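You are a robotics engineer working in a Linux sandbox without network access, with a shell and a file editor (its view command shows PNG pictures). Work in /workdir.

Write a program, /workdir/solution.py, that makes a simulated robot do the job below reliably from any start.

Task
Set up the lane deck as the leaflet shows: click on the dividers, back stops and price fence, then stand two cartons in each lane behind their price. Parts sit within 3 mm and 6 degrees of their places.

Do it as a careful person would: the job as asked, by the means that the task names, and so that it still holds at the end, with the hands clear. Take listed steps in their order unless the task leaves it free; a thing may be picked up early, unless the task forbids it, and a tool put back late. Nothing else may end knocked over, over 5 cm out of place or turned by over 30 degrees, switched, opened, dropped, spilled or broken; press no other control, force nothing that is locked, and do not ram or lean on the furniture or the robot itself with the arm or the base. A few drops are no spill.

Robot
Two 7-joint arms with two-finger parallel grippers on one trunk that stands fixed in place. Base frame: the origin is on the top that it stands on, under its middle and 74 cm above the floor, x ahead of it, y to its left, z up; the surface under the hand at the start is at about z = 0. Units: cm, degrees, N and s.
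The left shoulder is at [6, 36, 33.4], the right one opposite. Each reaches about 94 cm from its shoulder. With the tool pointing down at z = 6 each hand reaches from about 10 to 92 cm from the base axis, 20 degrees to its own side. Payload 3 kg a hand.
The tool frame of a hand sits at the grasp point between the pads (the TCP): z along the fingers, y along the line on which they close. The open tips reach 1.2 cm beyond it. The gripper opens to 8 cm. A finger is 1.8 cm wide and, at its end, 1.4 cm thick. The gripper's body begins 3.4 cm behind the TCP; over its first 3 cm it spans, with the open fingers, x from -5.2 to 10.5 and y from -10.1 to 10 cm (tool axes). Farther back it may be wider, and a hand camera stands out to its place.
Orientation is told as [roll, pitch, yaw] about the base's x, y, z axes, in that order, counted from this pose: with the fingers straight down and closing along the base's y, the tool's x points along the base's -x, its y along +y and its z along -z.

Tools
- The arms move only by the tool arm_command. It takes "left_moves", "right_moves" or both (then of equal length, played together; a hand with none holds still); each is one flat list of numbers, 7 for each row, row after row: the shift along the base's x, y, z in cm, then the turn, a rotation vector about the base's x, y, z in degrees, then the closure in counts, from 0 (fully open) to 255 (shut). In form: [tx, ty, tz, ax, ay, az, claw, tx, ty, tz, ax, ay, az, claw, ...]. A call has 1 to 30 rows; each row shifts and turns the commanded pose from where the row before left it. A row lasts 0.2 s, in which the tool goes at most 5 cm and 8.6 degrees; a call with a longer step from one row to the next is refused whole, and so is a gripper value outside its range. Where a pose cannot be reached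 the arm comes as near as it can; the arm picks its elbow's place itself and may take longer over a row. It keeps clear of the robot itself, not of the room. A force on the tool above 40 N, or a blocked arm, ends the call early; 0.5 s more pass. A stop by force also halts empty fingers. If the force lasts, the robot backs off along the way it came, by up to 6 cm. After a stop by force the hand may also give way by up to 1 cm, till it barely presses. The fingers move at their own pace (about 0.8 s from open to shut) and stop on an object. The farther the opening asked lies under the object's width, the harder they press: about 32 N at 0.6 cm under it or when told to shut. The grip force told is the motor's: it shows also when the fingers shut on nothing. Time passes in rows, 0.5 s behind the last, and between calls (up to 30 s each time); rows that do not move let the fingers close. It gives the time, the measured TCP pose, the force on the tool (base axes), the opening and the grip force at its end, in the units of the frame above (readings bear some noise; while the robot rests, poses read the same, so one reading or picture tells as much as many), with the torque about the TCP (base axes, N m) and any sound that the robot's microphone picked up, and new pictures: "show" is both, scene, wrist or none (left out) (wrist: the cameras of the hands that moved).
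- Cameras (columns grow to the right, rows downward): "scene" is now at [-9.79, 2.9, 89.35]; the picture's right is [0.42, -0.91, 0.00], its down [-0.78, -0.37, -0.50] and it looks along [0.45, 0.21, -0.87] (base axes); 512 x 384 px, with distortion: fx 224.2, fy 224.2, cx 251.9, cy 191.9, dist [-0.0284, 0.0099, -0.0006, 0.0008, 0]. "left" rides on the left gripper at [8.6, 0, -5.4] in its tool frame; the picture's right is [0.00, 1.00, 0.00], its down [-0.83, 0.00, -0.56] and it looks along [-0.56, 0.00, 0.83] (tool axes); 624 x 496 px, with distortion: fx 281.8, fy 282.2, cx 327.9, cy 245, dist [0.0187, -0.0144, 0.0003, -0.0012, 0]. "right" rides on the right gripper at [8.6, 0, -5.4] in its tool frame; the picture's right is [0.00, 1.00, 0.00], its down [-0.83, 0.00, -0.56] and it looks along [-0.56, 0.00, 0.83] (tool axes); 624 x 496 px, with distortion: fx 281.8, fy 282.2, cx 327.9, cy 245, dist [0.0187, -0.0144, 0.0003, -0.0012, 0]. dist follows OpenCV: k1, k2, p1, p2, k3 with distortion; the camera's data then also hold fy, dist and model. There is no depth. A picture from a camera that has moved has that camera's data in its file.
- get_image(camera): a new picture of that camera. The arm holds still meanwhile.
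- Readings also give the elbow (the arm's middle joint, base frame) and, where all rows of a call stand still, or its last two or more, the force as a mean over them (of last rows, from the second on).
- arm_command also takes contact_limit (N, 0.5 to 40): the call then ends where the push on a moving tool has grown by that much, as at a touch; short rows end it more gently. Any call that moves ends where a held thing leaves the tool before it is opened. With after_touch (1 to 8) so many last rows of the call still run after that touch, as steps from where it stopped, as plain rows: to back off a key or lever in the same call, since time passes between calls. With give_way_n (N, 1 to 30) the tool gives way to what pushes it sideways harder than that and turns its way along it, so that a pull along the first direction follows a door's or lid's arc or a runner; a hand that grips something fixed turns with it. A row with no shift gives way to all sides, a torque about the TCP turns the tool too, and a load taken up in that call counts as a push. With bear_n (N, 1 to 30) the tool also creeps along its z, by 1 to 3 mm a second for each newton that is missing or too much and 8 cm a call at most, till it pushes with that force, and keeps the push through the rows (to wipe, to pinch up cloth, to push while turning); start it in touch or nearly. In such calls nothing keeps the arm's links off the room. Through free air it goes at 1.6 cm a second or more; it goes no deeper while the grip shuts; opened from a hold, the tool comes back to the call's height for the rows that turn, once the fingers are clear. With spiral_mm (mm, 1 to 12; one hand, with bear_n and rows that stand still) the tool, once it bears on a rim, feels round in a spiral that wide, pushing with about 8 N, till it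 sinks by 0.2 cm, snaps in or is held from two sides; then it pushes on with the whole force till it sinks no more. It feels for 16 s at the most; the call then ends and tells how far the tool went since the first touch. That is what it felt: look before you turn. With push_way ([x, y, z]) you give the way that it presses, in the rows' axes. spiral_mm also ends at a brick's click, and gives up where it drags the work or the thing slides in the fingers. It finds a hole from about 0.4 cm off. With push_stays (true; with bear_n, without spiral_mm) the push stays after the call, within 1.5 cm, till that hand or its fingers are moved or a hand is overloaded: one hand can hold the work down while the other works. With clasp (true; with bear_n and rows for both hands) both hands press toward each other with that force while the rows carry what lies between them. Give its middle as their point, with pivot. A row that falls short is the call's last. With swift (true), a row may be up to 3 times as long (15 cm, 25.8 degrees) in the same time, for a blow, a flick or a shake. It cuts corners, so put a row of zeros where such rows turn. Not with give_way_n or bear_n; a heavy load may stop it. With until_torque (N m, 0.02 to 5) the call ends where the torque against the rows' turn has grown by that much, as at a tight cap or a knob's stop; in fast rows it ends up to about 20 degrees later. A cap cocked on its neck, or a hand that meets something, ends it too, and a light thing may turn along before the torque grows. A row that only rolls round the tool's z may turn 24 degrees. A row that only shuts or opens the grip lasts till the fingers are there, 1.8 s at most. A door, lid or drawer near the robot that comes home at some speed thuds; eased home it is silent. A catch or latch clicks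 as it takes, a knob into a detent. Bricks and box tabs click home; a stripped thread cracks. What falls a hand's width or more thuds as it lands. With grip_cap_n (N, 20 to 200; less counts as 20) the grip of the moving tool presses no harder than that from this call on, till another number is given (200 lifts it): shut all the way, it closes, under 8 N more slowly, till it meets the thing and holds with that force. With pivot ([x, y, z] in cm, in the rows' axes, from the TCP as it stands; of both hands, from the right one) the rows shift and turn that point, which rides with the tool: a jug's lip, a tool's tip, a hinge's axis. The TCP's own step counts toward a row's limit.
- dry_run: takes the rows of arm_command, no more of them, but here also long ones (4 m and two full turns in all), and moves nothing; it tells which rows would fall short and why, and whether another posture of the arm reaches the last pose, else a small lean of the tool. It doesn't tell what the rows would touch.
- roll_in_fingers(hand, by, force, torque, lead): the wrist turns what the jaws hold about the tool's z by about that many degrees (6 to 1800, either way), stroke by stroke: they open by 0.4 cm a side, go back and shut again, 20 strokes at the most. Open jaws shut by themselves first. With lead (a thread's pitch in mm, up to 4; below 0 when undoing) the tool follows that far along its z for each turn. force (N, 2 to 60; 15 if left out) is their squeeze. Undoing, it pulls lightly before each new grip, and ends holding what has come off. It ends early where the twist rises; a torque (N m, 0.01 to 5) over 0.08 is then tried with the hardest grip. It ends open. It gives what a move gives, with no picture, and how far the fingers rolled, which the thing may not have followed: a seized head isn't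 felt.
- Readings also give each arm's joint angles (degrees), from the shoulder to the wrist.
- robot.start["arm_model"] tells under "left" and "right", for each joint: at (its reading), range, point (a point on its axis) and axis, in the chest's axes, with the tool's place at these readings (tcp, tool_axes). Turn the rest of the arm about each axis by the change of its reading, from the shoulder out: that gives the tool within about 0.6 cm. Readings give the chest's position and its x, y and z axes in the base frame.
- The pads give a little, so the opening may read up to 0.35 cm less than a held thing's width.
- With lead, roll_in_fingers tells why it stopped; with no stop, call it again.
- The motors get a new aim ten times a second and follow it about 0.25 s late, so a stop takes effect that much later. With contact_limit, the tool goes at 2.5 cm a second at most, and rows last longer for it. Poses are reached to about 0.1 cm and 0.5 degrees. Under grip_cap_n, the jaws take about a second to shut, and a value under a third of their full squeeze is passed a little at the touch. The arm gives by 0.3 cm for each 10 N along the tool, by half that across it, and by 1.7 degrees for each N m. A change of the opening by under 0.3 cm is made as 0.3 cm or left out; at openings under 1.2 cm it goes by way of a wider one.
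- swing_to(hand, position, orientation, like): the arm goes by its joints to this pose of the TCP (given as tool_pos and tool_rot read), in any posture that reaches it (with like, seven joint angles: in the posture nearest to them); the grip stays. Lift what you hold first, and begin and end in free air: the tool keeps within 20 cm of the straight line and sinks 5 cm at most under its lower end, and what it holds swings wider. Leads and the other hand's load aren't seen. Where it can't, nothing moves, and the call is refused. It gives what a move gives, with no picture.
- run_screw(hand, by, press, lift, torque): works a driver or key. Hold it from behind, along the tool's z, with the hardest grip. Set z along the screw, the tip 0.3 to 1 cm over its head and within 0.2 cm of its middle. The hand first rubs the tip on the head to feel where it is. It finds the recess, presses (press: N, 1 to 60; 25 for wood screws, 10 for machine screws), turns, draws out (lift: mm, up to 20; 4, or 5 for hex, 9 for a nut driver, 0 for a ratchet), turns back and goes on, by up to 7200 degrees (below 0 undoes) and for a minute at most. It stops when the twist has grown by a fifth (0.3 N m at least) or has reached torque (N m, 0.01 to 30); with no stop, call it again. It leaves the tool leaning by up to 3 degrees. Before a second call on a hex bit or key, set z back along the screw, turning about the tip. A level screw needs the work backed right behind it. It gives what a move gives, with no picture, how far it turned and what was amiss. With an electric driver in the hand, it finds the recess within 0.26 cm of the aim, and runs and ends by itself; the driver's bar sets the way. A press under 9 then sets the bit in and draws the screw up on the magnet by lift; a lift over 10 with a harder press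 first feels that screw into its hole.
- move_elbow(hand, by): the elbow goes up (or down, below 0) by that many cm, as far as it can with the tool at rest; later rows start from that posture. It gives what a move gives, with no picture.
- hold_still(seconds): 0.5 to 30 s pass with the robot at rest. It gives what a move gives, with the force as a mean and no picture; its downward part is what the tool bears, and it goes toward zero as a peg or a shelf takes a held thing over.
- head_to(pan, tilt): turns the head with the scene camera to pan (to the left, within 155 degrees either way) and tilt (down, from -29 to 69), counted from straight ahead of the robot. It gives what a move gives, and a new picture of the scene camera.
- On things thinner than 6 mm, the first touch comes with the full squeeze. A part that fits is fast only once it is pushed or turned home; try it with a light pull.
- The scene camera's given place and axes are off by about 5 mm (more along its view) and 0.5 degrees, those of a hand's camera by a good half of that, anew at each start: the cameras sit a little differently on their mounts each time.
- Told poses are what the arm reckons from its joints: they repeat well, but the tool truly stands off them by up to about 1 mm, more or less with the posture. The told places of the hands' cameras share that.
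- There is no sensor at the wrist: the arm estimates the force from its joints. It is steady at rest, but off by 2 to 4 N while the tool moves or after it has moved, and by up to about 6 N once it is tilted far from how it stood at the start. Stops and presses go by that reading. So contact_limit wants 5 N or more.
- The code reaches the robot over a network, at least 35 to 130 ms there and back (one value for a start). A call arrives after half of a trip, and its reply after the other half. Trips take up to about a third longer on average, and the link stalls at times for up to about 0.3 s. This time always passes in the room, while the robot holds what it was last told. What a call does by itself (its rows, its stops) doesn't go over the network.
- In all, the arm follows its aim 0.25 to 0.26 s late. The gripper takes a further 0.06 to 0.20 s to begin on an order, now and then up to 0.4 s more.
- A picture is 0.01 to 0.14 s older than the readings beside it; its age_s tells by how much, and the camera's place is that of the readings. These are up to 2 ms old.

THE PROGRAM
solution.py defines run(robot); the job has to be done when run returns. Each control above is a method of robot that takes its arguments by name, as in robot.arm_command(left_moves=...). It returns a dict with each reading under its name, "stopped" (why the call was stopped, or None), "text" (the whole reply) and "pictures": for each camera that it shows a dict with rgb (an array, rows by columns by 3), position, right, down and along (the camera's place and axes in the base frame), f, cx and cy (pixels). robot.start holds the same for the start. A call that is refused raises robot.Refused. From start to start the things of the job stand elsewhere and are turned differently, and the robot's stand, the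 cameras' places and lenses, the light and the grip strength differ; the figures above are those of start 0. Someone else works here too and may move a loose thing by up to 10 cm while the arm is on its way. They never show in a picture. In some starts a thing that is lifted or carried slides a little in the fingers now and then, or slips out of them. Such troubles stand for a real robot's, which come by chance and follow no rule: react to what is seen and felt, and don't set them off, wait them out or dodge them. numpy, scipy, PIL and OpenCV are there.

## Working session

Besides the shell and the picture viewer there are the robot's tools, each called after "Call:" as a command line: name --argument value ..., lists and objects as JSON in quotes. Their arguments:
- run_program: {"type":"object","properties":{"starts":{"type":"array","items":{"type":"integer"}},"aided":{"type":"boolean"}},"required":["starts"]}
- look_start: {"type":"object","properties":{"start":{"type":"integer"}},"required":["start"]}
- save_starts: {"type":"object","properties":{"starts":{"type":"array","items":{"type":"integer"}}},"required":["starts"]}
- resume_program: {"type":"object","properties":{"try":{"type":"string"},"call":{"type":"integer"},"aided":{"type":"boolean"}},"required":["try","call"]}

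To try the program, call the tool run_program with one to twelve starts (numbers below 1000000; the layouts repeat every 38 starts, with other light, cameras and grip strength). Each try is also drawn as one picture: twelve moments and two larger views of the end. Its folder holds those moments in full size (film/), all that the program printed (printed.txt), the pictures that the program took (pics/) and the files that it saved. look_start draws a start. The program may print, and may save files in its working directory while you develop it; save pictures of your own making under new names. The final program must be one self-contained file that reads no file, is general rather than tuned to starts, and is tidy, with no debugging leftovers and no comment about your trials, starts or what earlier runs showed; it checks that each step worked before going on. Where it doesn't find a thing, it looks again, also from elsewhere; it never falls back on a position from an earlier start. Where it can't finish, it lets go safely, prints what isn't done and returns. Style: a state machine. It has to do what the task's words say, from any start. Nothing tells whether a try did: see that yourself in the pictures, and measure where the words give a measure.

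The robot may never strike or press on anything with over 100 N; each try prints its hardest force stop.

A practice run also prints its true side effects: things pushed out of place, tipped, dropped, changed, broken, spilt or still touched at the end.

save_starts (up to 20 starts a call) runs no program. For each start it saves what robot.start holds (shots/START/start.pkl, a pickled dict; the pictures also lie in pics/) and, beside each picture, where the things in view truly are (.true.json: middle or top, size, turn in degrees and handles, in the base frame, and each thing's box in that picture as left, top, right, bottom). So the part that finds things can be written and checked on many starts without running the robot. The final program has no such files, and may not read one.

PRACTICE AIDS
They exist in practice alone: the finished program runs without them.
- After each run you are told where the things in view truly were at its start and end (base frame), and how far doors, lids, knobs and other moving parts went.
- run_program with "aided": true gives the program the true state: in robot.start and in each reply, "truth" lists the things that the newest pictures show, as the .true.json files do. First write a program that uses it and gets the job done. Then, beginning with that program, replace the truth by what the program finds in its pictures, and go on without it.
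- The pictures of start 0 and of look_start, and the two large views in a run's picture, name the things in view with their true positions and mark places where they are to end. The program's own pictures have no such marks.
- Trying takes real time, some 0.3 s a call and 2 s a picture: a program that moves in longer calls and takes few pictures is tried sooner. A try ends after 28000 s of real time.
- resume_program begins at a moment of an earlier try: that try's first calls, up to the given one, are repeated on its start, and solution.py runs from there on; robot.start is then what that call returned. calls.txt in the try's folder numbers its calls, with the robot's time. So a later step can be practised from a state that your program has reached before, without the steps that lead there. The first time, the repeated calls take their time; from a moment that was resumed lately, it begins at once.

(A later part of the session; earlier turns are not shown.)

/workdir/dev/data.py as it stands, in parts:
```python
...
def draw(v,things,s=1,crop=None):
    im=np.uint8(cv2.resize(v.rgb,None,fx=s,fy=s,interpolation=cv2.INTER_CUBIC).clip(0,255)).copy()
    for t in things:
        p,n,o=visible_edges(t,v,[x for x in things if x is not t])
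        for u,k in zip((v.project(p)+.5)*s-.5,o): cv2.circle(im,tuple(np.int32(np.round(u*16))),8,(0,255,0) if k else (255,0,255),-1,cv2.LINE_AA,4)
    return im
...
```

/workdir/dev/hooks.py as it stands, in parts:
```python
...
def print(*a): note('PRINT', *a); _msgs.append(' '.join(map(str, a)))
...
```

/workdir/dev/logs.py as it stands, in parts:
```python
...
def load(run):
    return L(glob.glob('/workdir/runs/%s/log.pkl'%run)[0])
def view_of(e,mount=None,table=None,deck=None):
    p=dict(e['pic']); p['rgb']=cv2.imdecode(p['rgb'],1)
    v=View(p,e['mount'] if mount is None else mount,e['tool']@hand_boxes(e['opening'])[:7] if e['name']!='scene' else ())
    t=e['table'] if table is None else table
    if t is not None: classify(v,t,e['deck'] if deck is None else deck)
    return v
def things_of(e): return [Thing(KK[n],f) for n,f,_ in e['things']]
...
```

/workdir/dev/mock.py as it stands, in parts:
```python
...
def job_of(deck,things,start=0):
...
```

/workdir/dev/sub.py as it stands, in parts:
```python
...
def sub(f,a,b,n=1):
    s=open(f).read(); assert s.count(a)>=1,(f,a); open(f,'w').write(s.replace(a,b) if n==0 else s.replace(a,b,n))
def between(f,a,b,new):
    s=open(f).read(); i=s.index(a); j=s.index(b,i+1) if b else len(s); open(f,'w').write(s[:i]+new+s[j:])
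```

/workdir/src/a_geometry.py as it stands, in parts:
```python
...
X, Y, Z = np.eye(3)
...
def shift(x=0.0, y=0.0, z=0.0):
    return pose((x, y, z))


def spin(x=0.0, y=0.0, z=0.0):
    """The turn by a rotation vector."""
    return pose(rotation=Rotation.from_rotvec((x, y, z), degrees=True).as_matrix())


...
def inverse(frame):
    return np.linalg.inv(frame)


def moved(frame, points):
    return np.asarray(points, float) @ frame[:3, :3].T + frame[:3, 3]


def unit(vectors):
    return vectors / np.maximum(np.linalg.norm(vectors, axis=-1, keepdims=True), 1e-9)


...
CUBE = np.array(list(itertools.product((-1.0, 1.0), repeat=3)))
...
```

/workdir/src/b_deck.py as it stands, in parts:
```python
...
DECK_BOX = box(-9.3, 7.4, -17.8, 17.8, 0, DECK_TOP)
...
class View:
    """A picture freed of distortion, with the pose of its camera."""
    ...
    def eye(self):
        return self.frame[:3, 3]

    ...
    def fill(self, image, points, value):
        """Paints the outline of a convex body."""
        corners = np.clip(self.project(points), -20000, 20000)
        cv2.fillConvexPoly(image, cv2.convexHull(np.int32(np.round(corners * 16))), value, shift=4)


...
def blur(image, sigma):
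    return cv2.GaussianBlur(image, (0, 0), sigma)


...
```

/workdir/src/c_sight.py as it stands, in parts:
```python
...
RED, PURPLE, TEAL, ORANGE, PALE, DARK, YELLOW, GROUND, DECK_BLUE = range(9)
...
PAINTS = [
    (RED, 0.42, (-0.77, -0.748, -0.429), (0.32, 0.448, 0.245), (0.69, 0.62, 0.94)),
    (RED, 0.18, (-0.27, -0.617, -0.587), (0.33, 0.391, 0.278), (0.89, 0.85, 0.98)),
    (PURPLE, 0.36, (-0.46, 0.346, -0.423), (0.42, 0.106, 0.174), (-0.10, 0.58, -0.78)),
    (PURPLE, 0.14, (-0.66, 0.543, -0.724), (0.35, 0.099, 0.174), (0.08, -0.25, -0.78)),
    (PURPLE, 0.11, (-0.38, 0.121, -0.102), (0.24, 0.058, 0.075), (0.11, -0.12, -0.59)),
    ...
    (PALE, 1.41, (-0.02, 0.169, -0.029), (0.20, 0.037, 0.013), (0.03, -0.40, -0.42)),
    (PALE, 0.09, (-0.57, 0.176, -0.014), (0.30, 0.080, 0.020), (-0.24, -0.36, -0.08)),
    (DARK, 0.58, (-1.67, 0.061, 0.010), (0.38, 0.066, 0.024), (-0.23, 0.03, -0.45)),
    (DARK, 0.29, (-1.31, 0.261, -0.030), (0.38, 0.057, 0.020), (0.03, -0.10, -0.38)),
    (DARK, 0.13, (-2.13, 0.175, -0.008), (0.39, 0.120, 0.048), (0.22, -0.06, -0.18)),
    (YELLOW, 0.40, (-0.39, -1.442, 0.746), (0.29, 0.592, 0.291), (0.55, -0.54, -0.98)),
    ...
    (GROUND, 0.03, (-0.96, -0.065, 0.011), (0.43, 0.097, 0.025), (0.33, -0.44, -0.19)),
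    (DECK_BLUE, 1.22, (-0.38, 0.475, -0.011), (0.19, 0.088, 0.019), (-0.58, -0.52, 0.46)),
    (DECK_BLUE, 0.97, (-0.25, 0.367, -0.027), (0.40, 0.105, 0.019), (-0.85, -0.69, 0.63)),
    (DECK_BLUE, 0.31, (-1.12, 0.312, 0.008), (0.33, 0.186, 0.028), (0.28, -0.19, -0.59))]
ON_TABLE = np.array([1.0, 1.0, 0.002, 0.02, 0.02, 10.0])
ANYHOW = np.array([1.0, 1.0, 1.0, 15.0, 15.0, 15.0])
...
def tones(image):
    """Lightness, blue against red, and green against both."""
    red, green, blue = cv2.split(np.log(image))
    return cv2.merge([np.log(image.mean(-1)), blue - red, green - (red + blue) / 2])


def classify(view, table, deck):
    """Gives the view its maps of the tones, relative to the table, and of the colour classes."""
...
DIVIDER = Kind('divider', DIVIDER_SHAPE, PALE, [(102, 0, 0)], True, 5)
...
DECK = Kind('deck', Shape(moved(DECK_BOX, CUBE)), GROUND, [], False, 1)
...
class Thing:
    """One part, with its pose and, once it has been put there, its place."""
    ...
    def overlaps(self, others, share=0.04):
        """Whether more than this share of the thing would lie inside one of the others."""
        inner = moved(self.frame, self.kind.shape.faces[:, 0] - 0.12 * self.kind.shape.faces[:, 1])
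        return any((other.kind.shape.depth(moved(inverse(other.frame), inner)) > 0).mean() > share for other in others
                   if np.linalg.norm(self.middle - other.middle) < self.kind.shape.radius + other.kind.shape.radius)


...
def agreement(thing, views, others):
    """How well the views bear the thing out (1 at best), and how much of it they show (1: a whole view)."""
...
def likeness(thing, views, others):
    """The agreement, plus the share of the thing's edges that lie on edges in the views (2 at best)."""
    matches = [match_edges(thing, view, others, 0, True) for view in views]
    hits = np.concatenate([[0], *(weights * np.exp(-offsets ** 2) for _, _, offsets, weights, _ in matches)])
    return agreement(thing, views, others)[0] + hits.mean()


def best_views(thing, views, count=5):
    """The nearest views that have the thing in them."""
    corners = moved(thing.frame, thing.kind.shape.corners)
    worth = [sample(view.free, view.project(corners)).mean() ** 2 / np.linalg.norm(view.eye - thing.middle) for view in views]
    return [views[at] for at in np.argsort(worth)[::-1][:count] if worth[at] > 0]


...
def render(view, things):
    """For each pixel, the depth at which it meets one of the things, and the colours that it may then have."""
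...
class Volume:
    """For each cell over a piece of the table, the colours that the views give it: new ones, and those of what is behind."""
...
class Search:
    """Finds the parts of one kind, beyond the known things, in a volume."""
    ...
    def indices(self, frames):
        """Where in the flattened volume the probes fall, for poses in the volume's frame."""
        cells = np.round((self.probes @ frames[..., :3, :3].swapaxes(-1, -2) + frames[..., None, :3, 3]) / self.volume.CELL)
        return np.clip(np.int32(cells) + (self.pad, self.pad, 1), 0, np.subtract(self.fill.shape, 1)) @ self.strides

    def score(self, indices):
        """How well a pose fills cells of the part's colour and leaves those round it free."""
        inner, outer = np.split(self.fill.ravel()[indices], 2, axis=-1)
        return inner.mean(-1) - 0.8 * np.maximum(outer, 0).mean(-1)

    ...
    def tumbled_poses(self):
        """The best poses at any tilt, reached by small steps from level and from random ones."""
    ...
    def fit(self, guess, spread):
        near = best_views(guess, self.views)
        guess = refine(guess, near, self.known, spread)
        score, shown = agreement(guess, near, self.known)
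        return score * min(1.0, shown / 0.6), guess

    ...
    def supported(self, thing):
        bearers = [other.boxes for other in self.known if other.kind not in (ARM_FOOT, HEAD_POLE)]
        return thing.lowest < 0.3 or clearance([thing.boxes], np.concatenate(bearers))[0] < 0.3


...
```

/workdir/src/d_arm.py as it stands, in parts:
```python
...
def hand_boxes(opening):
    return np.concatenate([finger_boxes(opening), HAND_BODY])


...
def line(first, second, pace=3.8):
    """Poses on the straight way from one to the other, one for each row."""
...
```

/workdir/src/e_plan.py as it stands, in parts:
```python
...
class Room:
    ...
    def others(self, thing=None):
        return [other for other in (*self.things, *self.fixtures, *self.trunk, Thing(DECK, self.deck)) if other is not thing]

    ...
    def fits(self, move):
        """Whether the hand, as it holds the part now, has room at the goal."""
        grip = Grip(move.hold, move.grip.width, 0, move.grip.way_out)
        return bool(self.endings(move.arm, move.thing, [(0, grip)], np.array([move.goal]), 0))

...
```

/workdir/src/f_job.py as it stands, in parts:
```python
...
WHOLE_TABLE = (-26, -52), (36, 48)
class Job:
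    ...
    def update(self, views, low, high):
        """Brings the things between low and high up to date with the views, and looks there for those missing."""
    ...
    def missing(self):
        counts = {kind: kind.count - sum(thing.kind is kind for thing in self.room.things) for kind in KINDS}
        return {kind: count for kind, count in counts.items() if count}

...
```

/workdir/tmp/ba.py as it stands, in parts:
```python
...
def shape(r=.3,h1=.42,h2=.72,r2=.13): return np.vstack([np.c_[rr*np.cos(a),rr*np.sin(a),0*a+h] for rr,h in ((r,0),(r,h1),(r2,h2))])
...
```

View /workdir/tmp/m.png

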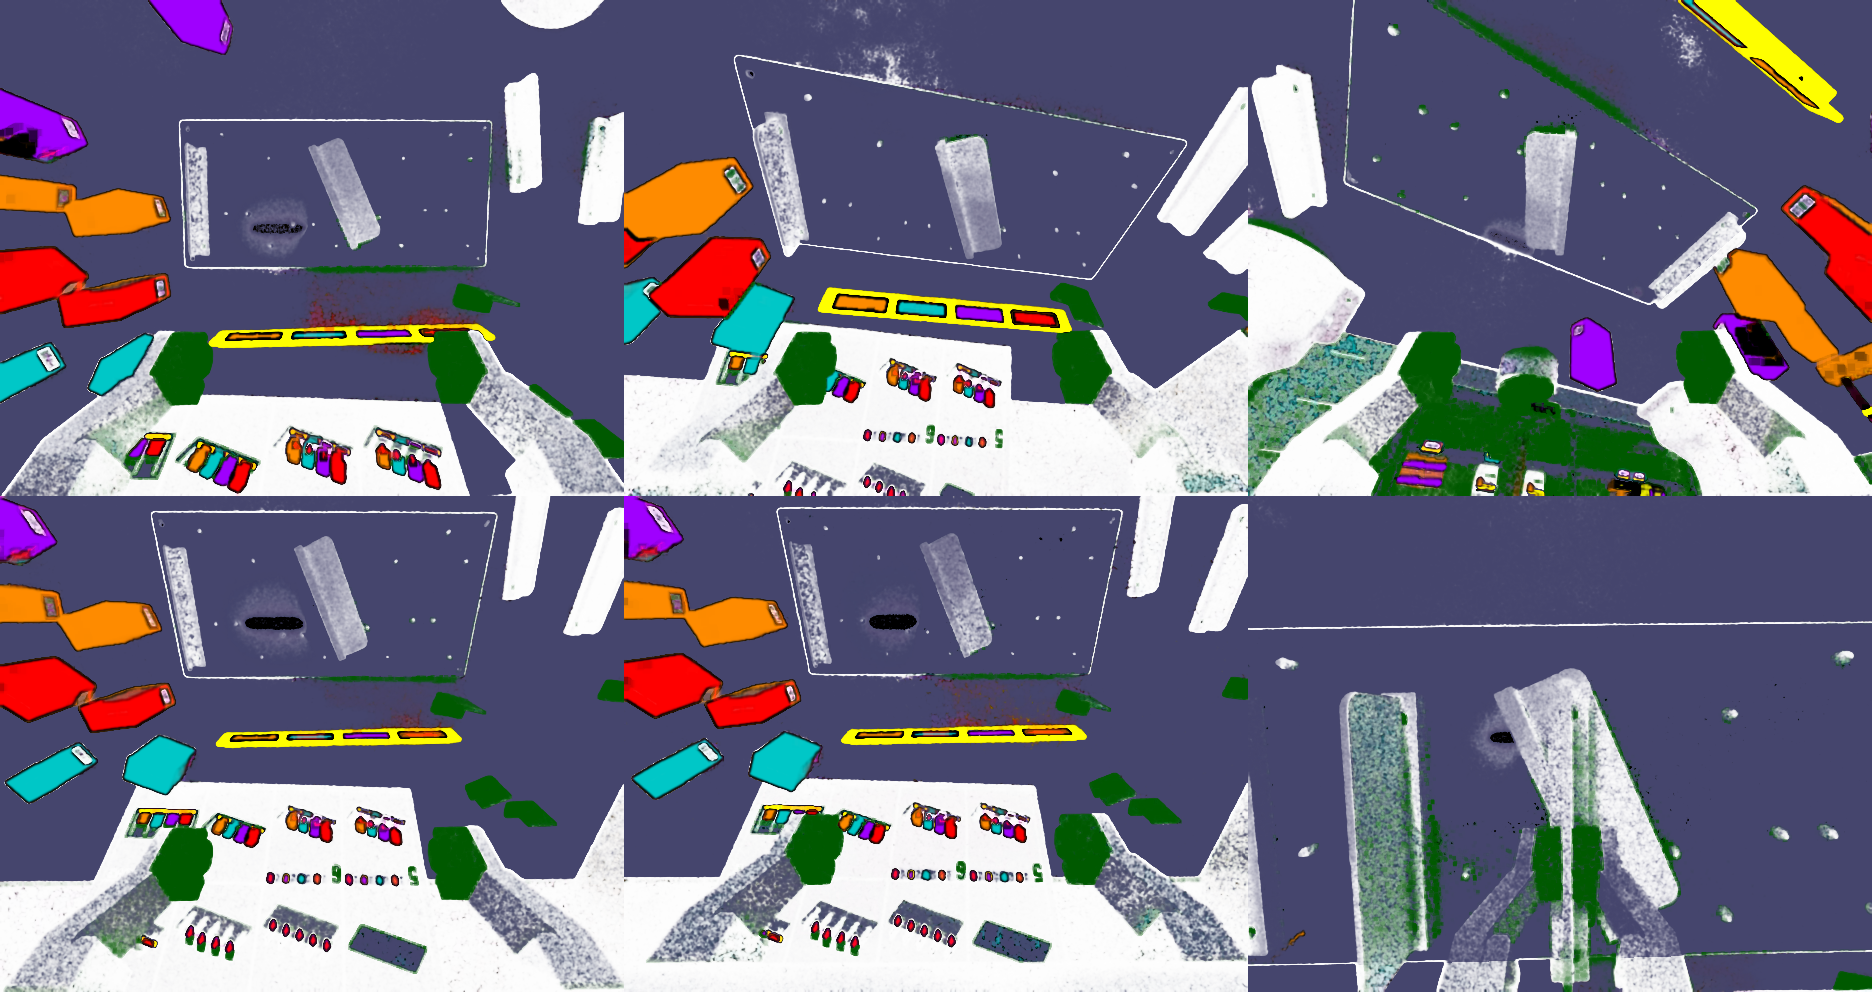

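```bash
cd /workdir && ls dev tmp/*.py | tr '\n' ' '; ls runs | tr '\n' ' '; cat > tmp/q21.py <<'E'
from dev.logs import *
import sys,glob,os
out=[]
for d in sorted(glob.glob('/workdir/runs/02[2-8]_start*')):
    run=os.path.basename(d)
    if not os.path.exists(d+'/log.pkl'): continue
    Lg=load(run); P=[];D=[];cl=[]
    sel=[e for e in Lg if e['name'] in('inspect',) and e['table'] is not None][:6]+[e for e in Lg if e['name']=='aim' and e['table'] is not None][1:9:2]
    for e in sel:
        v=view_of(e); rel=np.float32(v.rgb/e['table']); sm=tones(blur(rel,0.8)+0.04)
        th=things_of(e); mv=e['move'][0] if e['move'] else -1
        held=[Thing(th[mv].kind,e['tool']@inverse(e['move'][1]))] if e['name']=='aim' and mv>=0 else []
        placed=[t for t,(n,f,p) in zip(th,e['things']) if p and n=='divider']
        rest=[t for i,t in enumerate(th) if t not in placed and t.kind is not DECK and not(held and i==mv)]+held
        H,W=v.free.shape
        def mask(ts):
            dep,_=render(v,ts); return dep
        dp=mask(placed); dr=mask(rest); 
        m=cv2.erode(np.uint8((dp<900)&(dp<dr)&(v.free>.9)),np.ones((7,7)))>0
        dk=np.zeros_like(v.free); v.fill(dk,moved(e['deck']@DECK_BOX,CUBE),1)
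        k=cv2.erode(np.uint8((dk>0)&(dp>900)&(dr>900)&(v.free>.9)),np.ones((9,9)))>0
        r=np.random.default_rng(0)
        for M,T in((m,P),(k,D)):
            x=np.c_[sm[M],v.classes[M][:,[PALE,GROUND,DARK]]/255]
            if len(x): T.append(x[r.integers(len(x),size=min(len(x),1500))])
    if not P or not D: continue
    P=np.concatenate(P);D=np.concatenate(D); out.append((run,P,D))
    print(run,'pale',np.median(P[:,:3],0).round(2),P[:,3:].mean(0).round(2),'deck',np.median(D[:,:3],0).round(2),D[:,3:].mean(0).round(2),flush=True)
import pickle; pickle.dump(out,open('/workdir/tmp/pale.pkl','wb'))
E
time python3 -m tmp.q21
```

```text
tmp/a.py tmp/a1.py tmp/a2.py tmp/a3.py tmp/ag.py tmp/ba.py tmp/base.py tmp/col.py tmp/colplot.py tmp/d1.py tmp/d2.py tmp/e1.py tmp/e2.py tmp/e3.py tmp/ev1.py tmp/ev2.py tmp/exp1.py tmp/exp2.py tmp/exp3.py tmp/exp5.py tmp/exp6.py tmp/faces.py tmp/gmm.py tmp/gmmout.py tmp/h1.py tmp/h2.py tmp/hcol.py tmp/i1.py tmp/lf.py tmp/mont.py tmp/p1.py tmp/p2.py tmp/p3.py tmp/p4.py tmp/p5.py tmp/q1.py tmp/q10.py tmp/q11.py tmp/q12.py tmp/q13.py tmp/q14.py tmp/q15.py tmp/q16.py tmp/q17.py tmp/q18.py tmp/q2.py tmp/q20.py tmp/q3.py tmp/q4.py tmp/q5.py tmp/q5b.py tmp/q6.py tmp/q7.py tmp/q8.py tmp/q9.py tmp/r1.py tmp/s1.py tmp/sc.py tmp/survey_job.py tmp/t1.py tmp/t2.py tmp/t3.py tmp/t4.py tmp/v1.py tmp/v2.py tmp/v3.py  dev: common.py data.py ev.sh evs.sh hooks.py kin0.py labels.py logs.py mock.py st.py sub.py util.py 002_start1 004_start1 005_start1 006_start1 007_start1 008_start0 008_start8 009_start0 009_start14 009_start18 009_start19 009_start24 009_start25 009_start8 009_start9 010_start1 010_start14 011_start1 014_start2 014_start3 015_start2 015_start3 015_start4 016_start1 017_start1 017_start2 017_start5 018_start1 018_start10 018_start11 018_start12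 018_start2 018_start5 018_start6 018_start7 019_start0 019_start10 019_start5 019_start7 020_start1 021_start5 022_start0 022_start10 022_start5 022_start7 023_start18 023_start2 023_start24 023_start25 023_start3 023_start4 024_start18 025_start14 025_start18 025_start2 025_start22 025_start25 025_start3 026_start11 026_start13 026_start30 026_start6 026_start8 026_start9 027_start8 028_start15 028_start16 028_start17 028_start19 028_start8 028_start9 022_start0 pale [-0.05  0.2  -0.04] [0.88 0.06 0.04] deck [-0.45  0.46 -0.03] [0.02 0.92 0.04]
022_start10 pale [-0.05  0.22 -0.05] [0.73 0.19 0.04] deck [-0.49  0.5  -0.03] [0.01 0.95 0.02]
022_start5 pale [-0.06  0.21 -0.05] [0.83 0.12 0.03] deck [-0.44  0.5  -0.03] [0.01 0.97 0.01]
022_start7 pale [-0.12  0.17 -0.02] [0.95 0.02 0.01] deck [-0.5   0.45 -0.01] [0.05 0.93 0.01]
023_start18 pale [-0.02  0.19 -0.03] [0.93 0.04 0.01] deck [-0.38  0.46 -0.02] [0.03 0.95 0.  ]
023_start2 pale [-0.03  0.2  -0.04] [0.88 0.07 0.03] deck [-0.49  0.49 -0.02] [0.03 0.93 0.02]
023_start24 pale [-0.11  0.22 -0.03] [0.8  0.17 0.02] deck [-0.46  0.51 -0.  ] [0.02 0.96 0.  ]
023_start25 pale [-0.02  0.21 -0.03] [0.87 0.1  0.02] deck [-0.48  0.51 -0.01] [0.02 0.97 0.  ]
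023_start3 pale [-0.05  0.18 -0.03] [0.95 0.02 0.01] deck [-0.45  0.41 -0.01] [0.05 0.92 0.01]
023_start4 pale [-0.01  0.18 -0.02] [0.92 0.03 0.02] deck [-0.49  0.49 -0.  ] [0.03 0.96 0.  ]
025_start14 pale [-0.19  0.2  -0.02] [0.82 0.09 0.06] deck [-0.52  0.48 -0.01] [0.04 0.91 0.02]
025_start18 pale [-0.02  0.18 -0.03] [0.93 0.04 0.02] deck [-0.39  0.46 -0.01] [0.03 0.95 0.  ]
025_start2 pale [-0.01  0.21 -0.03] [0.86 0.11 0.02] deck [-0.43  0.5  -0.01] [0.02 0.97 0.  ]
025_start22 pale [-0.25  0.24 -0.04] [0.58 0.21 0.18] deck [-0.73  0.54 -0.02] [0.02 0.95 0.02]
025_start25 pale [-0.01  0.21 -0.03] [0.86 0.11 0.02] deck [-0.47  0.51 -0.01] [0.02 0.97 0.  ]
025_start3 pale [-0.08  0.18 -0.03] [0.96 0.02 0.01] deck [-0.45  0.4  -0.01] [0.06 0.91 0.01]
026_start11 pale [-0.07  0.19 -0.02] [0.88 0.06 0.04] deck [-0.5   0.52 -0.  ] [0.03 0.96 0.  ]
026_start13 pale [-0.1   0.2  -0.03] [0.9  0.07 0.01] deck [-0.41  0.46 -0.01] [0.03 0.95 0.  ]
026_start30 pale [-0.22  0.21 -0.03] [0.74 0.13 0.1 ] deck [-0.7   0.52 -0.01] [0.01 0.96 0.01]
026_start6 pale [-0.11  0.23 -0.04] [0.63 0.25 0.1 ] deck [-0.56  0.52 -0.03] [0.01 0.95 0.01]
026_start8 pale [-0.14  0.2  -0.03] [0.85 0.07 0.04] deck [-0.51  0.5  -0.01] [0.02 0.94 0.02]
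026_start9 pale [-0.12  0.23 -0.05] [0.76 0.17 0.04] deck [-0.54  0.52 -0.03] [0.01 0.97 0.01]
028_start15 pale [-0.11  0.22 -0.03] [0.74 0.18 0.05] deck [-0.54  0.52 -0.01] [0.02 0.93 0.03]
028_start16 pale [-0.09  0.2  -0.03] [0.89 0.06 0.04] deck [-0.55  0.52 -0.  ] [0.02 0.97 0.01]
028_start17 pale [-0.16  0.21 -0.04] [0.76 0.12 0.09] deck [-0.55  0.49 -0.02] [0.02 0.95 0.01]
028_start19 pale [-0.49  0.25 -0.01] [0.44 0.32 0.14] deck [-0.92  0.53  0.01] [0.08 0.81 0.08]
028_start8 pale [-0.12  0.21 -0.03] [0.84 0.08 0.04] deck [-0.51  0.5  -0.01] [0.02 0.95 0.02]
real	0m39.854s
user	0m59.369s
sys	0m1.277s
```

```bash
cd /workdir && cat > tmp/q22.py <<'E'
from dev.logs import *
import pickle
out=pickle.load(open('/workdir/tmp/pale.pkl','rb'))
P=np.concatenate([p for _,p,_ in out]); D=np.concatenate([d for _,_,d in out])
def hist(X,j,lo,hi):
    h,_,_=np.histogram2d(X[:,j],X[:,0],bins=(300,400),range=((lo,hi),(-2.5,1)))
    return np.uint8(255*np.log1p(h)/np.log1p(h.max()))[::-1]
ims=[]
for j,lo,hi in((1,0,.9),(2,-.15,.15)):
    im=cv2.resize(np.dstack([hist(D,j,lo,hi),hist(P,j,lo,hi)//2,hist(P,j,lo,hi)]),None,fx=2,fy=2,interpolation=cv2.INTER_NEAREST)
    for l in(-2,-1,0):cv2.line(im,(int((l+2.5)/3.5*800),0),(int((l+2.5)/3.5*800),600),(90,90,90))
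    for t in np.arange(lo,hi,.1):cv2.line(im,(0,int(600-(t-lo)/(hi-lo)*600)),(800,int(600-(t-lo)/(hi-lo)*600)),(90,90,90))
    ims.append(im)
cv2.imwrite('tmp/m.png',np.hstack(ims))
def gmm(X,k,it=60):
    r=np.random.default_rng(1); X=X[r.integers(len(X),size=40000)]
    o=np.argsort(X[:,0]); R=np.zeros((len(X),k)); R[o,np.arange(len(X))*k//len(X)]=1
    for _ in range(it):
        w=R.mean(0); mu=R.T@X/R.sum(0)[:,None]; C=[((X-m).T*R[:,i])@(X-m)/R[:,i].sum()+1e-5*np.eye(3) for i,m in enumerate(mu)]
        p=np.stack([w[i]*np.exp(-.5*(((X-mu[i])@np.linalg.inv(C[i]))*(X-mu[i])).sum(1))/np.sqrt(np.linalg.det(C[i])) for i in range(k)],1)
        R=p/(p.sum(1,keepdims=True)+0.05)
    for i in range(k):
        s=np.sqrt(np.diag(C[i])); c=C[i]/np.outer(s,s)
        print('%.2f, (%.2f, %.3f, %.3f), (%.2f, %.3f, %.3f), (%.2f, %.2f, %.2f)'%(w[i],*mu[i],*s,c[0,1],c[0,2],c[1,2]))
for k in(1,2,3): print('pale',k); gmm(P[:,:3],k)
for k in(3,4): print('deck',k); gmm(D[:,:3],k)
E
python3 -m tmp.q22
```

```text
pale 1
0.99, (-0.12, 0.208, -0.030), (0.26, 0.029, 0.014), (-0.48, -0.65, 0.07)
pale 2
0.16, (-0.53, 0.238, -0.014), (0.23, 0.049, 0.015), (-0.28, -0.41, -0.02)
0.83, (-0.04, 0.203, -0.033), (0.18, 0.023, 0.011), (-0.35, -0.52, -0.19)
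pale 3
0.14, (-0.56, 0.240, -0.013), (0.22, 0.051, 0.015), (-0.28, -0.36, -0.05)
0.26, (-0.20, 0.217, -0.030), (0.16, 0.023, 0.012), (-0.20, -0.46, -0.15)
0.60, (0.02, 0.198, -0.034), (0.16, 0.021, 0.011), (-0.22, -0.54, -0.30)
deck 3
0.37, (-0.88, 0.558, -0.010), (0.26, 0.068, 0.019), (-0.07, -0.15, 0.38)
0.51, (-0.38, 0.455, -0.015), (0.16, 0.083, 0.021), (-0.74, -0.69, 0.78)
0.11, (0.00, 0.233, -0.036), (0.40, 0.108, 0.023), (-0.27, -0.75, -0.30)
deck 4
0.19, (-1.00, 0.545, -0.008), (0.28, 0.078, 0.020), (-0.10, -0.11, 0.34)
0.23, (-0.71, 0.566, -0.009), (0.18, 0.057, 0.018), (-0.36, -0.00, 0.44)
0.45, (-0.36, 0.445, -0.016), (0.15, 0.077, 0.020), (-0.70, -0.69, 0.77)
0.11, (0.03, 0.232, -0.037), (0.36, 0.105, 0.022), (-0.25, -0.73, -0.32)
```

View /workdir/tmp/m.png

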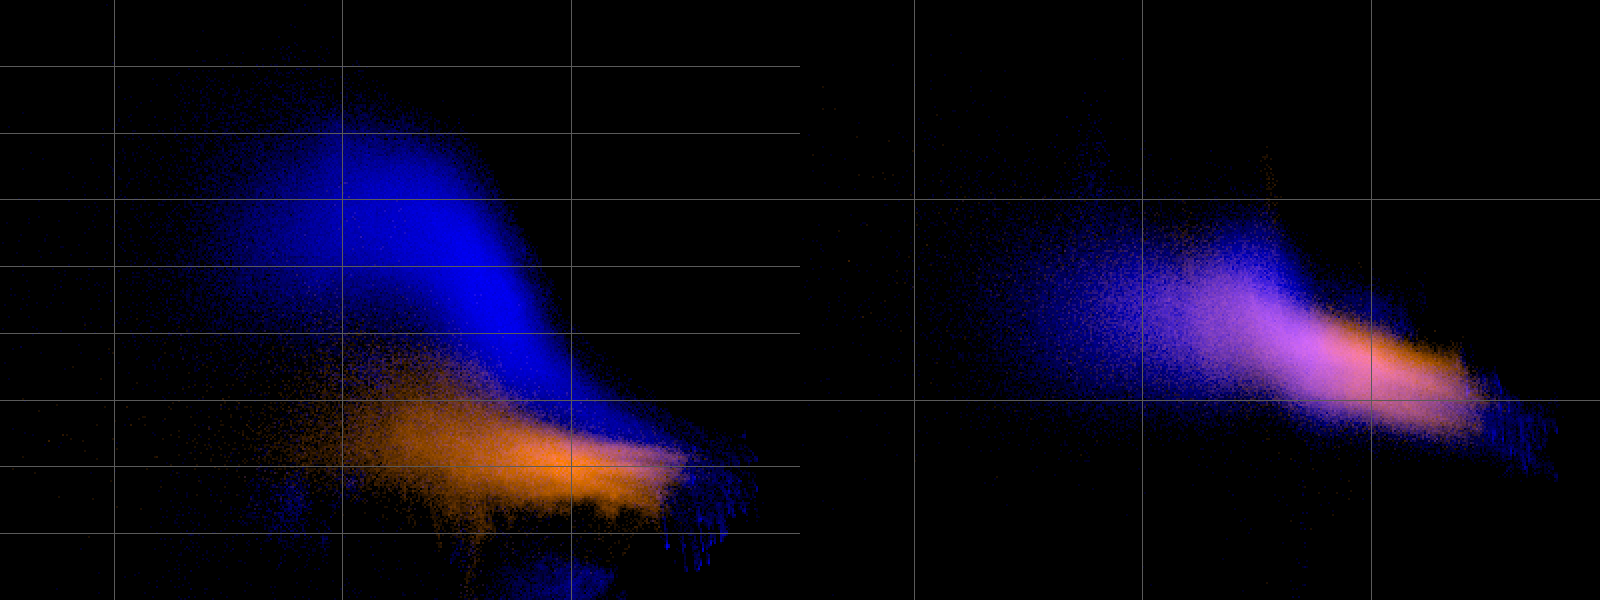

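```bash
cd /workdir && cat > tmp/q23.py <<'E'
from dev.logs import *
import pickle
out=pickle.load(open('/workdir/tmp/pale.pkl','rb'))
def probs(X,paints):
    odds=np.zeros((9,len(X)))
    for colour, share, mean, spread, (a, b, c) in paints:
        whiten = inverse(np.linalg.cholesky(np.array([[1, a, b], [a, 1, c], [b, c, 1]]) * np.outer(spread, spread)))
        d=(((X[:,:3]-mean)@whiten.T)**2).sum(1); odds[colour]+=share*np.linalg.det(whiten)*np.exp(-np.minimum(d,80)/2)
    odds[GROUND]=odds[GROUND]*.05+odds[DECK_BLUE]
    return (odds[:8]/(odds[:8].sum(0)+.003))[[PALE,GROUND,DARK]].mean(1)
add=[(PALE,0.35,(-0.53, 0.238, -0.014), (0.25, 0.045, 0.016), (-0.28,-0.41,-0.02)),(PALE,1.2,(0.0, 0.207, -0.034), (0.23, 0.025, 0.012), (-0.25,-0.52,-0.19))]
deck=[(DECK_BLUE,0.9, (-0.88, 0.558, -0.010), (0.26, 0.068, 0.019), (-0.07, -0.15, 0.38)),(DECK_BLUE,1.25, (-0.38, 0.455, -0.015), (0.16, 0.083, 0.021), (-0.74, -0.69, 0.78)),
 (DECK_BLUE,0.15,(0.0, 0.30, -0.04), (0.22, 0.05, 0.018), (-0.85, -0.6, 0.5)),(DECK_BLUE, 0.15, (-1.2, 0.35, 0.008), (0.3, 0.186, 0.028), (0.28, -0.19, -0.59))]
base=[p for p in PAINTS if p[0]!=DECK_BLUE]
X19=np.array([[0.41,0.22,-0.04],[-0.2,0.25,-0.03]])
for name,ps in (('old',PAINTS),('add',PAINTS+add),('both',base+add+deck)):
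    a=np.array([probs(p,ps) for _,p,_ in out]); b=np.array([probs(d,ps) for _,_,d in out])
    print(name,'pale',a.mean(0).round(2),'worst',np.sort(a[:,0])[:3].round(2),'deck',b.mean(0).round(3),np.sort(b[:,1])[:3].round(2),probs(X19[:1],ps).round(2),probs(X19[1:],ps).round(2))
E
python3 -m tmp.q23; sed -n 1,40p dev/data.py; cat tmp/ev2.py | head -60
```

```text
old pale [0.83 0.12 0.03] worst [0.46 0.6  0.63] deck [0.03 0.96 0.01] [0.86 0.92 0.93] [0.46 0.52 0.  ] [0.57 0.42 0.01]
add pale [0.94 0.05 0.01] worst [0.79 0.86 0.86] deck [0.05 0.94 0.01] [0.84 0.88 0.9 ] [0.78 0.22 0.  ] [0.89 0.11 0.  ]
both pale [0.97 0.02 0.01] worst [0.86 0.91 0.92] deck [0.06 0.93 0.01] [0.81 0.84 0.86] [0.95 0.05 0.  ] [0.98 0.01 0.  ]
from dev.common import *
load_src(globals(),['a_geometry','b_deck','c_shapes','c_sight','d_arm'])
SH={'lane divider':DIVIDER_SHAPE,'back stop':STOP_SHAPE,'price fence':FENCE_SHAPE,**{n+' carton':s for (n,_,_),s in zip(LANES,CARTON_SHAPES)}}
def truth_of(log):
    out={}
    for e in log:
        t=e.get('truth') or []
        if isinstance(t,dict): t=t.get('things',[])
        for o in t: out[(o['name'],tuple(o.get('centre',o.get('top',()))))]=o
    return list(out.values())
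def tpose(o): return shift(o['centre'][0],o['centre'][1],0)@spin(z=o['yaw']+90)
def views_of(log,cal):
    return [View(e['pic'],cal[1][e['arm']=='right'],e['tool']@hand_boxes(e['opening'])[:7]) for e in log if e['name']!='scene']
KN=dict(zip(SH,[DIVIDER,STOP,FENCE,*CARTONS]))
def fixtures(V,deck): return [Thing(LEAFLET,find_leaflet(V,deck)),Thing(ARM_FOOT,shift(6,36)),Thing(ARM_FOOT,shift(6,-36)),Thing(HEAD_POLE,shift()),Thing(DECK,deck)]
def classified(log,cal):
    V=views_of(log,cal); arms=[e['arm'] for e in log if e['name']!='scene']
    for a in ('left','right'):
        own=[v for v,b in zip(V,arms) if a==b]; t=table_colour(own,cal[0])
        for v in own: classify(v,t,cal[0])
    return V
PAL=np.array([(255,0,0),(160,0,255),(0,200,200),(255,140,0),(255,255,255),(0,90,0),(255,255,0),(70,70,110)],np.float32)
def draw(v,things,s=1,crop=None):
    im=np.uint8(cv2.resize(v.rgb,None,fx=s,fy=s,interpolation=cv2.INTER_CUBIC).clip(0,255)).copy()
    for t in things:
        p,n,o=visible_edges(t,v,[x for x in things if x is not t])
        for u,k in zip((v.project(p)+.5)*s-.5,o): cv2.circle(im,tuple(np.int32(np.round(u*16))),8,(0,255,0) if k else (255,0,255),-1,cv2.LINE_AA,4)
    return im
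def err(t,o):
    d=[step_between(tpose(o),f) for f in t.kind.twins(t.frame)]; return min(d,key=lambda x:np.linalg.norm(x[3:]))
from tmp.ev1 import *
import dev.logs as G
C=[(view_of(e),e,T,t,o) for r,i,e,T,t,o in cases()]
base={k:k.shape.edges.copy() for k in KINDS}
src=open('src/c_sight.py').read(); a=src.index('def refine('); b=src.index('def agreement(')
for sc in (0.6,1.2):
  exec(src[a:b].replace('0.6 if fine','%f if fine'%sc),G.__dict__)
  for ins in (0,.02,.04,.06,.08):
    for k in KINDS: k.rounding=ins
    out=collections.defaultdict(list)
    for v,e,T,t,o in C:
        O=[x for x in T if x is not t]; s=G.refine(t,[v],O)
        yaw=(np.degrees(np.arctan2(s.frame[1,0],s.frame[0,0]))-90-o['yaw']+90)%180-90; d=(s.middle-o['centre'])@e['tool'][:3,:3]
        p,n,off,w,_=match_edges(s,v,O,.1,1)
        out['carton' if t.kind in CARTONS else t.kind.name].append([d[0],d[1],yaw,np.average(np.abs(off),weights=w)])
    print(sc,ins,*[(k[:4],np.sqrt((np.array(a)**2).mean(0)),np.abs(a).max(0)[2].round(1)) for k,a in out.items()])
```

```bash
cd /workdir && cp -r src bak/src_09 && cat dev/sub.py dev/mock.py && cat > tmp/e4.py <<'E'
from dev.sub import *
sub(S,"""    (PALE, 0.09, (-0.57, 0.176, -0.014), (0.30, 0.080, 0.020), (-0.24, -0.36, -0.08)),
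""","""    (PALE, 0.09, (-0.57, 0.176, -0.014), (0.30, 0.080, 0.020), (-0.24, -0.36, -0.08)),
    (PALE, 1.00, (0.00, 0.207, -0.034), (0.23, 0.025, 0.012), (-0.25, -0.52, -0.19)),
    (PALE, 0.30, (-0.53, 0.238, -0.014), (0.23, 0.045, 0.016), (-0.28, -0.41, -0.02)),
""")
between(S,"    (DECK_BLUE, 1.22,","ON_TABLE =","""    (DECK_BLUE, 1.25, (-0.38, 0.455, -0.015), (0.16, 0.083, 0.021), (-0.74, -0.69, 0.78)),
    (DECK_BLUE, 0.90, (-0.88, 0.558, -0.010), (0.26, 0.068, 0.019), (-0.07, -0.15, 0.38)),
    (DECK_BLUE, 0.20, (0.00, 0.300, -0.040), (0.22, 0.050, 0.018), (-0.85, -0.60, 0.50)),
    (DECK_BLUE, 0.25, (-1.20, 0.340, 0.008), (0.30, 0.186, 0.028), (0.28, -0.19, -0.59))]
""")
E
python3 -m tmp.e4; sed -n 20,32p src/c_sight.py
```

```text
S='src/c_sight.py'; A='src/d_arm.py'; P='src/e_plan.py'; J='src/f_job.py'; H='dev/hooks.py'; B='src/b_deck.py'; C='src/c_shapes.py'
def sub(f,a,b,n=1):
    s=open(f).read(); assert s.count(a)>=1,(f,a); open(f,'w').write(s.replace(a,b) if n==0 else s.replace(a,b,n))
def between(f,a,b,new):
    s=open(f).read(); i=s.index(a); j=s.index(b,i+1) if b else len(s); open(f,'w').write(s[:i]+new+s[j:])
from dev.common import *
load_src(globals(),['a_geometry','b_deck','c_shapes','c_sight','d_arm','e_plan','f_job'])
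KK={k.name:k for k in [*KINDS,LEAFLET,DECK,ARM_FOOT,HEAD_POLE]}
class Mock:
    class Refused(Exception): pass
    def __init__(s,start=0):
        s.start=L('/workdir/shots/%d/start.pkl'%start); s.rows=0
    def put(s,arm,tool,seed=None):
        q=arm.chain.solve([tool],seed)[0][0]; n=arm.name
        return {n+'_tool_pos':tool[:3,3].tolist(),n+'_tool_rot':Rotation.from_matrix((tool@TOOL_DOWN)[:3,:3]).as_euler('xyz',degrees=True).tolist(),n+'_joint angles':q.tolist(),'stopped':None,'text':''}
    def arm_command(s,**kw):
        arm=s.job.arms['right_moves' in kw]; rows=np.reshape(kw[arm.name+'_moves'],(-1,7)); t=arm.aim
        for r in rows: t=pose(t[:3,3]+r[:3],(spin(*r[3:6])@t)[:3,:3])
        s.rows+=len(rows)
        return {**s.put(arm,t),arm.name+'_gripper_width':8*(1-rows[-1,6]/255)}
    def dry_run(s,**kw): return {'text':'every row is in reach'}
    def swing_to(s,**kw): return {}
def job_of(deck,things,start=0):
    r=Mock(start); j=Job(r); r.job=j; j.room=Room(j.arms,deck); j.steps=leaflet_steps(deck); P={p.name:p for s in j.steps for p in s}
    for n,f,pl in things:
        t=Thing(KK[n],f); t.place=P.get(pl)
        if t.kind in KINDS: j.room.things.append(t)
        elif t.kind is LEAFLET: j.room.fixtures.append(t)
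    j.room.clutter=[deck@box(-30,39,-130,-52,0,20)]
    for a in j.arms: j.readings.update(r.put(a,a.rest)); a.aim=a.tool
    return j
    (PALE, 0.30, (-0.53, 0.238, -0.014), (0.23, 0.045, 0.016), (-0.28, -0.41, -0.02)),
    (DARK, 0.58, (-1.67, 0.061, 0.010), (0.38, 0.066, 0.024), (-0.23, 0.03, -0.45)),
    (DARK, 0.29, (-1.31, 0.261, -0.030), (0.38, 0.057, 0.020), (0.03, -0.10, -0.38)),
    (DARK, 0.13, (-2.13, 0.175, -0.008), (0.39, 0.120, 0.048), (0.22, -0.06, -0.18)),
    (YELLOW, 0.40, (-0.39, -1.442, 0.746), (0.29, 0.592, 0.291), (0.55, -0.54, -0.98)),
    (GROUND, 2.79, (0.02, 0.013, -0.007), (0.16, 0.025, 0.012), (0.42, -0.39, -0.50)),
    (GROUND, 0.18, (-0.54, -0.052, 0.018), (0.26, 0.041, 0.019), (0.35, -0.50, -0.46)),
    (GROUND, 0.03, (-0.96, -0.065, 0.011), (0.43, 0.097, 0.025), (0.33, -0.44, -0.19)),
    (DECK_BLUE, 1.25, (-0.38, 0.455, -0.015), (0.16, 0.083, 0.021), (-0.74, -0.69, 0.78)),
    (DECK_BLUE, 0.90, (-0.88, 0.558, -0.010), (0.26, 0.068, 0.019), (-0.07, -0.15, 0.38)),
    (DECK_BLUE, 0.20, (0.00, 0.300, -0.040), (0.22, 0.050, 0.018), (-0.85, -0.60, 0.50)),
    (DECK_BLUE, 0.25, (-1.20, 0.340, 0.008), (0.30, 0.186, 0.028), (0.28, -0.19, -0.59))]
ON_TABLE = np.array([1.0, 1.0, 0.002, 0.02, 0.02, 10.0])
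```

```bash
cd /workdir && cat > dev/rs.py <<'E'
"""Replays the logged searches: python3 -m dev.rs RUN..."""
from dev.mock import *
import dev.mock as M, sys, time, itertools
np.set_printoptions(suppress=True,linewidth=220,precision=2)
def view_of(e):
    p=dict(e['pic']); p['rgb']=cv2.imdecode(p['rgb'],1)
    v=View(p,e['mount'],e['tool']@hand_boxes(e['opening'])[:7]); classify(v,e['table'],e['deck']); return v
for run in sys.argv[1:]:
    Lg=L('/workdir/runs/%s/log.pkl'%run); done=0
    for name,g in itertools.groupby(enumerate(Lg),key=lambda x:x[1]['name']):
        if name not in('search_near','search_table') or done>5: continue
        g=list(g); i0=g[0][0]; g=[e for _,e in g][:5 if name=='search_near' else 12]; done+=1
        j=job_of(g[0]['deck'],g[0]['things']); V=[view_of(e) for e in g]; t0=time.time()
        if name=='search_near':
            v=V[-1]; d=v.frame[:3,:3]@unit(np.array([0,-.16,1])); x,y,_=moved(inverse(j.room.deck),v.eye+d*(1-v.eye[2])/d[2])
            box_=np.maximum((x-20,y-20),WHOLE_TABLE[0]),np.minimum((x+20,y+20),WHOLE_TABLE[1])
        else: box_=WHOLE_TABLE
        old=list(j.room.things); j.update(V,*box_)
        T=[o for e in g for o in (e.get('truth') or [])]
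        for t in j.room.things:
            if t not in old:
                c=[o for o in T if t.kind.name in o['name']]; o=min(c,key=lambda o:np.linalg.norm(o['centre']-t.middle)) if c else None
                near=best_views(t,V); ot=j.room.others(t); a=agreement(t,near,ot); d=np.linalg.norm(o['centre']-t.middle) if o else 99
                print(run,i0,name[7:],t.kind.name,t.middle,'tilt %.0f'%np.degrees(np.arccos(min(1,t.frame[2,2]))),'agree %.2f %.1f hits %.2f'%(*a,likeness(t,near,ot)-a[0]),'err %.2f'%d,o and o['tilt'],'BAD' if d>.5 else '',flush=True)
        gone=[t.kind.name for t in old if t not in j.room.things]
        if j.missing() or gone: print(run,i0,name[7:],'missing',[(k.name,n) for k,n in j.missing().items()],'gone',gone,flush=True)
E
(timeout 560 python3 -m dev.rs 028_start19 028_start15 028_start16 028_start17 028_start8 026_start11 026_start13 026_start30 026_start6 > tmp/rs1.txt 2>&1 &  timeout 560 python3 -m dev.rs 025_start14 025_start18 025_start2 025_start22 025_start25 025_start3 024_start18 023_start2 023_start24 023_start4 022_start10 022_start5 > tmp/rs2.txt 2>&1; wait); cat tmp/rs1.txt tmp/rs2.txt
```

```text
028_start19 24 near divider [32.86 11.22  4.1 ] tilt 10 agree 0.57 4.2 hits 0.32 err 2.08 87 BAD
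028_start19 29 table divider [68.63 59.26  2.  ] tilt 0 agree 0.70 3.1 hits 0.29 err 42.58 0 BAD
028_start19 64 near divider [46.74  6.23  0.56] tilt 102 agree 0.98 4.6 hits 0.79 err 0.06 102 
028_start15 26 near divider [31.99 11.63  2.33] tilt 90 agree 0.95 4.8 hits 0.70 err 0.07 90 
028_start15 57 near price fence [47.01  7.21  0.8 ] tilt 90 agree 0.89 4.8 hits 0.63 err 99.00 None BAD
028_start15 87 near moth ball carton [ 25.1  -22.1    2.75] tilt 90 agree 0.92 5.0 hits 0.63 err 0.11 90 
028_start15 98 near moth ball carton [ 25.38 -21.56   2.75] tilt 90 agree 0.91 5.0 hits 0.57 err 0.19 90 
028_start17 35 near back stop [37.09 24.64  1.3 ] tilt 90 agree 0.76 4.7 hits 0.56 err 0.04 90 
028_start17 73 near flush block carton [ 49.22 -26.07   3.5 ] tilt 0 agree 0.87 5.0 hits 0.75 err 0.18 0 
028_start8 52 near price fence [48.1  37.27  1.7 ] tilt 0 agree 0.86 4.1 hits 0.42 err 99.00 None BAD
028_start8 79 near air freshener carton [25.49 -5.74  3.9 ] tilt 0 agree 0.96 5.0 hits 0.55 err 0.26 0 
026_start30 47 near price fence [46.78 13.74  1.7 ] tilt 0 agree 0.86 4.4 hits 0.55 err 99.00 None BAD
026_start6 37 near back stop [34.64 49.78  2.45] tilt 62 agree 0.91 4.8 hits 0.76 err 0.08 62 
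025_start14 23 near price fence [47.76  8.06  1.7 ] tilt 0 agree 0.89 4.3 hits 0.63 err 99.00 None BAD
025_start18 56 near moth ball carton [26.84 -7.83  3.7 ] tilt 0 agree 0.96 5.0 hits 0.72 err 0.06 0 
025_start18 71 near flush block carton [ 41.02 -15.24   3.5 ] tilt 0 agree 0.86 4.8 hits 0.77 err 0.09 0 
025_start2 52 near flush block carton [ 50.97 -15.42   3.5 ] tilt 0 agree 0.92 5.0 hits 0.65 err 0.15 0 
025_start22 47 near price fence [44.73 10.57  1.7 ] tilt 0 agree 0.90 4.4 hits 0.58 err 99.00 None BAD
025_start22 54 near price fence [44.53 10.07  1.7 ] tilt 0 agree 0.90 4.4 hits 0.60 err 99.00 None BAD
025_start22 66 near flush block carton [53.94 -3.71  3.5 ] tilt 0 agree 0.94 5.0 hits 0.75 err 0.19 0 
025_start25 23 near price fence [44.68 -2.18  1.7 ] tilt 0 agree 0.85 4.0 hits 0.60 err 99.00 None BAD
025_start3 23 near price fence [46.37 -2.    1.7 ] tilt 0 agree 0.87 4.1 hits 0.62 err 99.00 None BAD
025_start3 70 near flush block carton [ 51.27 -32.69   3.5 ] tilt 0 agree 0.91 5.0 hits 0.77 err 0.16 0 
Traceback (most recent call last):
  File "/workdir/dev/rs.py", line 9, in <module>
    Lg=L('/workdir/runs/%s/log.pkl'%run); done=0
  File "/workdir/dev/common.py", line 5, in L
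    def L(f): return pickle.load(open(f,'rb'))
                                 ~~~~^^^^^^^^
FileNotFoundError: [Errno 2] No such file or directory: '/workdir/runs/024_start18/log.pkl'
```

```bash
cd /workdir && cat > tmp/q24.py <<'E'
import sys; sys.argv=sys.argv[:1]
from dev.rs import *
from dev.logs import draw, cls
Lg=L('/workdir/runs/028_start19/log.pkl'); g=Lg[24:29]
j=job_of(g[0]['deck'],g[0]['things']); V=[view_of(e) for e in g]; room=j.room
vol=Volume(V,room.deck,(-20,-25),(20,15),room.others()); s=Search(DIVIDER,vol,V,room.others())
print(len(s.cells))
cand=[]
for sg in(1,-1):
    f=shift(32.3,12.1,2.3)@spin(z=23)@spin(x=87*sg)@shift(*-DIVIDER.shape.middle); t=Thing(DIVIDER,f)
    sc,ft=s.fit(t,ANYHOW); print(sg,'vol',s.score(s.indices(inverse(vol.frame)@f)),agreement(t,V,room.others()),sc,ft.middle,ft.frame[2,:3],ft.lowest,s.supported(ft),ft.overlaps(s.known),ft.overlaps(s.known,.2)); cand.append(ft)
tp=s.tumbled_poses()
for sc,f in tp[:10]:
    t=Thing(DIVIDER,vol.frame@f); print('%.2f'%sc,t.middle,t.frame[2,:3],t.overlaps(s.known,.2))
for sc,t in s.fits(tp,14,ANYHOW): print('fit %.2f'%sc,t.middle,t.frame[2,:3],t.lowest,s.supported(t),t.overlaps(s.known))
ims=[draw(v,cand[:1]) for v in V[:3]]+[np.uint8(cls(v).clip(0,255)) for v in V[:3]]
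cv2.imwrite('tmp/m.png',np.vstack([np.hstack(ims[:3]),np.hstack(ims[3:])])[...,::-1])
E
python3 -m tmp.q24
```

```text
3164
1 vol 0.25350648 (np.float64(0.7274819519408741), np.float64(4.888815281098215)) 0.7907903974302178 [32.35 12.01  2.21] [0.01 0.97 0.25] 0.9090641546582291 True True False
-1 vol 0.4220992 (np.float64(0.8996889595312708), np.float64(4.825980042306623)) 0.9085218351963175 [32.28 12.17  2.16] [ 0.   -1.    0.07] 1.1922159652443636 True True False
0.53 [32.3  12.14  2.29] [-0.01 -1.   -0.07] False
0.49 [32.22 12.16  2.16] [-0.01  0.98 -0.22] False
0.49 [32.21 12.1   2.05] [ 0.01  0.98 -0.2 ] False
0.47 [32.21 12.18  2.27] [ 0.01  0.99 -0.16] False
0.47 [32.51 12.33  2.29] [ 0.01  0.98 -0.2 ] False
0.47 [32.21 12.12  2.13] [-0.    0.98 -0.19] False
0.46 [32.27 12.09  2.28] [ 0.01  0.99 -0.13] False
0.46 [32.24 12.06  2.33] [ 0.04  0.96 -0.28] False
0.44 [32.58 12.58  2.19] [ 0.03  0.98 -0.21] False
0.43 [32.27 12.37  2.47] [ 0.03 -0.88 -0.47] False
fit 0.91 [32.28 12.17  2.16] [ 0.   -1.    0.07] 1.1924927491925223 True True
fit 0.70 [32.31 12.04  2.23] [ 0.02  0.99 -0.14] 1.4859770410202966 True False
fit 0.56 [32.87 11.22  4.1 ] [-0.07 -0.16  0.98] 1.5764711613530862 True False
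fit 0.59 [30.85 11.59  2.69] [-0.02  0.97 -0.25] 1.9506208143280113 False False
fit 0.49 [34.62 13.23  2.85] [-0.01 -0.95 -0.31] 2.009714638215578 False False
fit 0.80 [32.39 11.97  2.27] [0.   0.96 0.27] 0.9506278599003972 True True
fit 0.79 [32.35 12.01  2.21] [0.   0.97 0.25] 0.9127891152867101 True True
fit 0.50 [34.11 12.87  2.89] [-0.02  1.   -0.09] 2.055420465567142 False False
fit 0.47 [33.12 10.96  2.91] [ 0.3   0.46 -0.84] -0.4418780204742676 True True
fit 0.48 [32.88 10.65  2.26] [ 0.27 -0.43 -0.86] -0.9580295129168013 True True
fit 0.37 [34.24 11.48  3.02] [-0.37  0.47 -0.8 ] -0.6401810654700295 True True
fit 0.90 [32.25 12.22  2.17] [ 0.01 -1.    0.07] 1.1935139560051142 True True
fit 0.32 [35.23 12.82  3.04] [-0.16  0.44  0.88] -0.07352483841177415 True True
fit 0.67 [32.35 11.89  2.5 ] [0.06 0.96 0.26] 0.8228650207865758 True True
```

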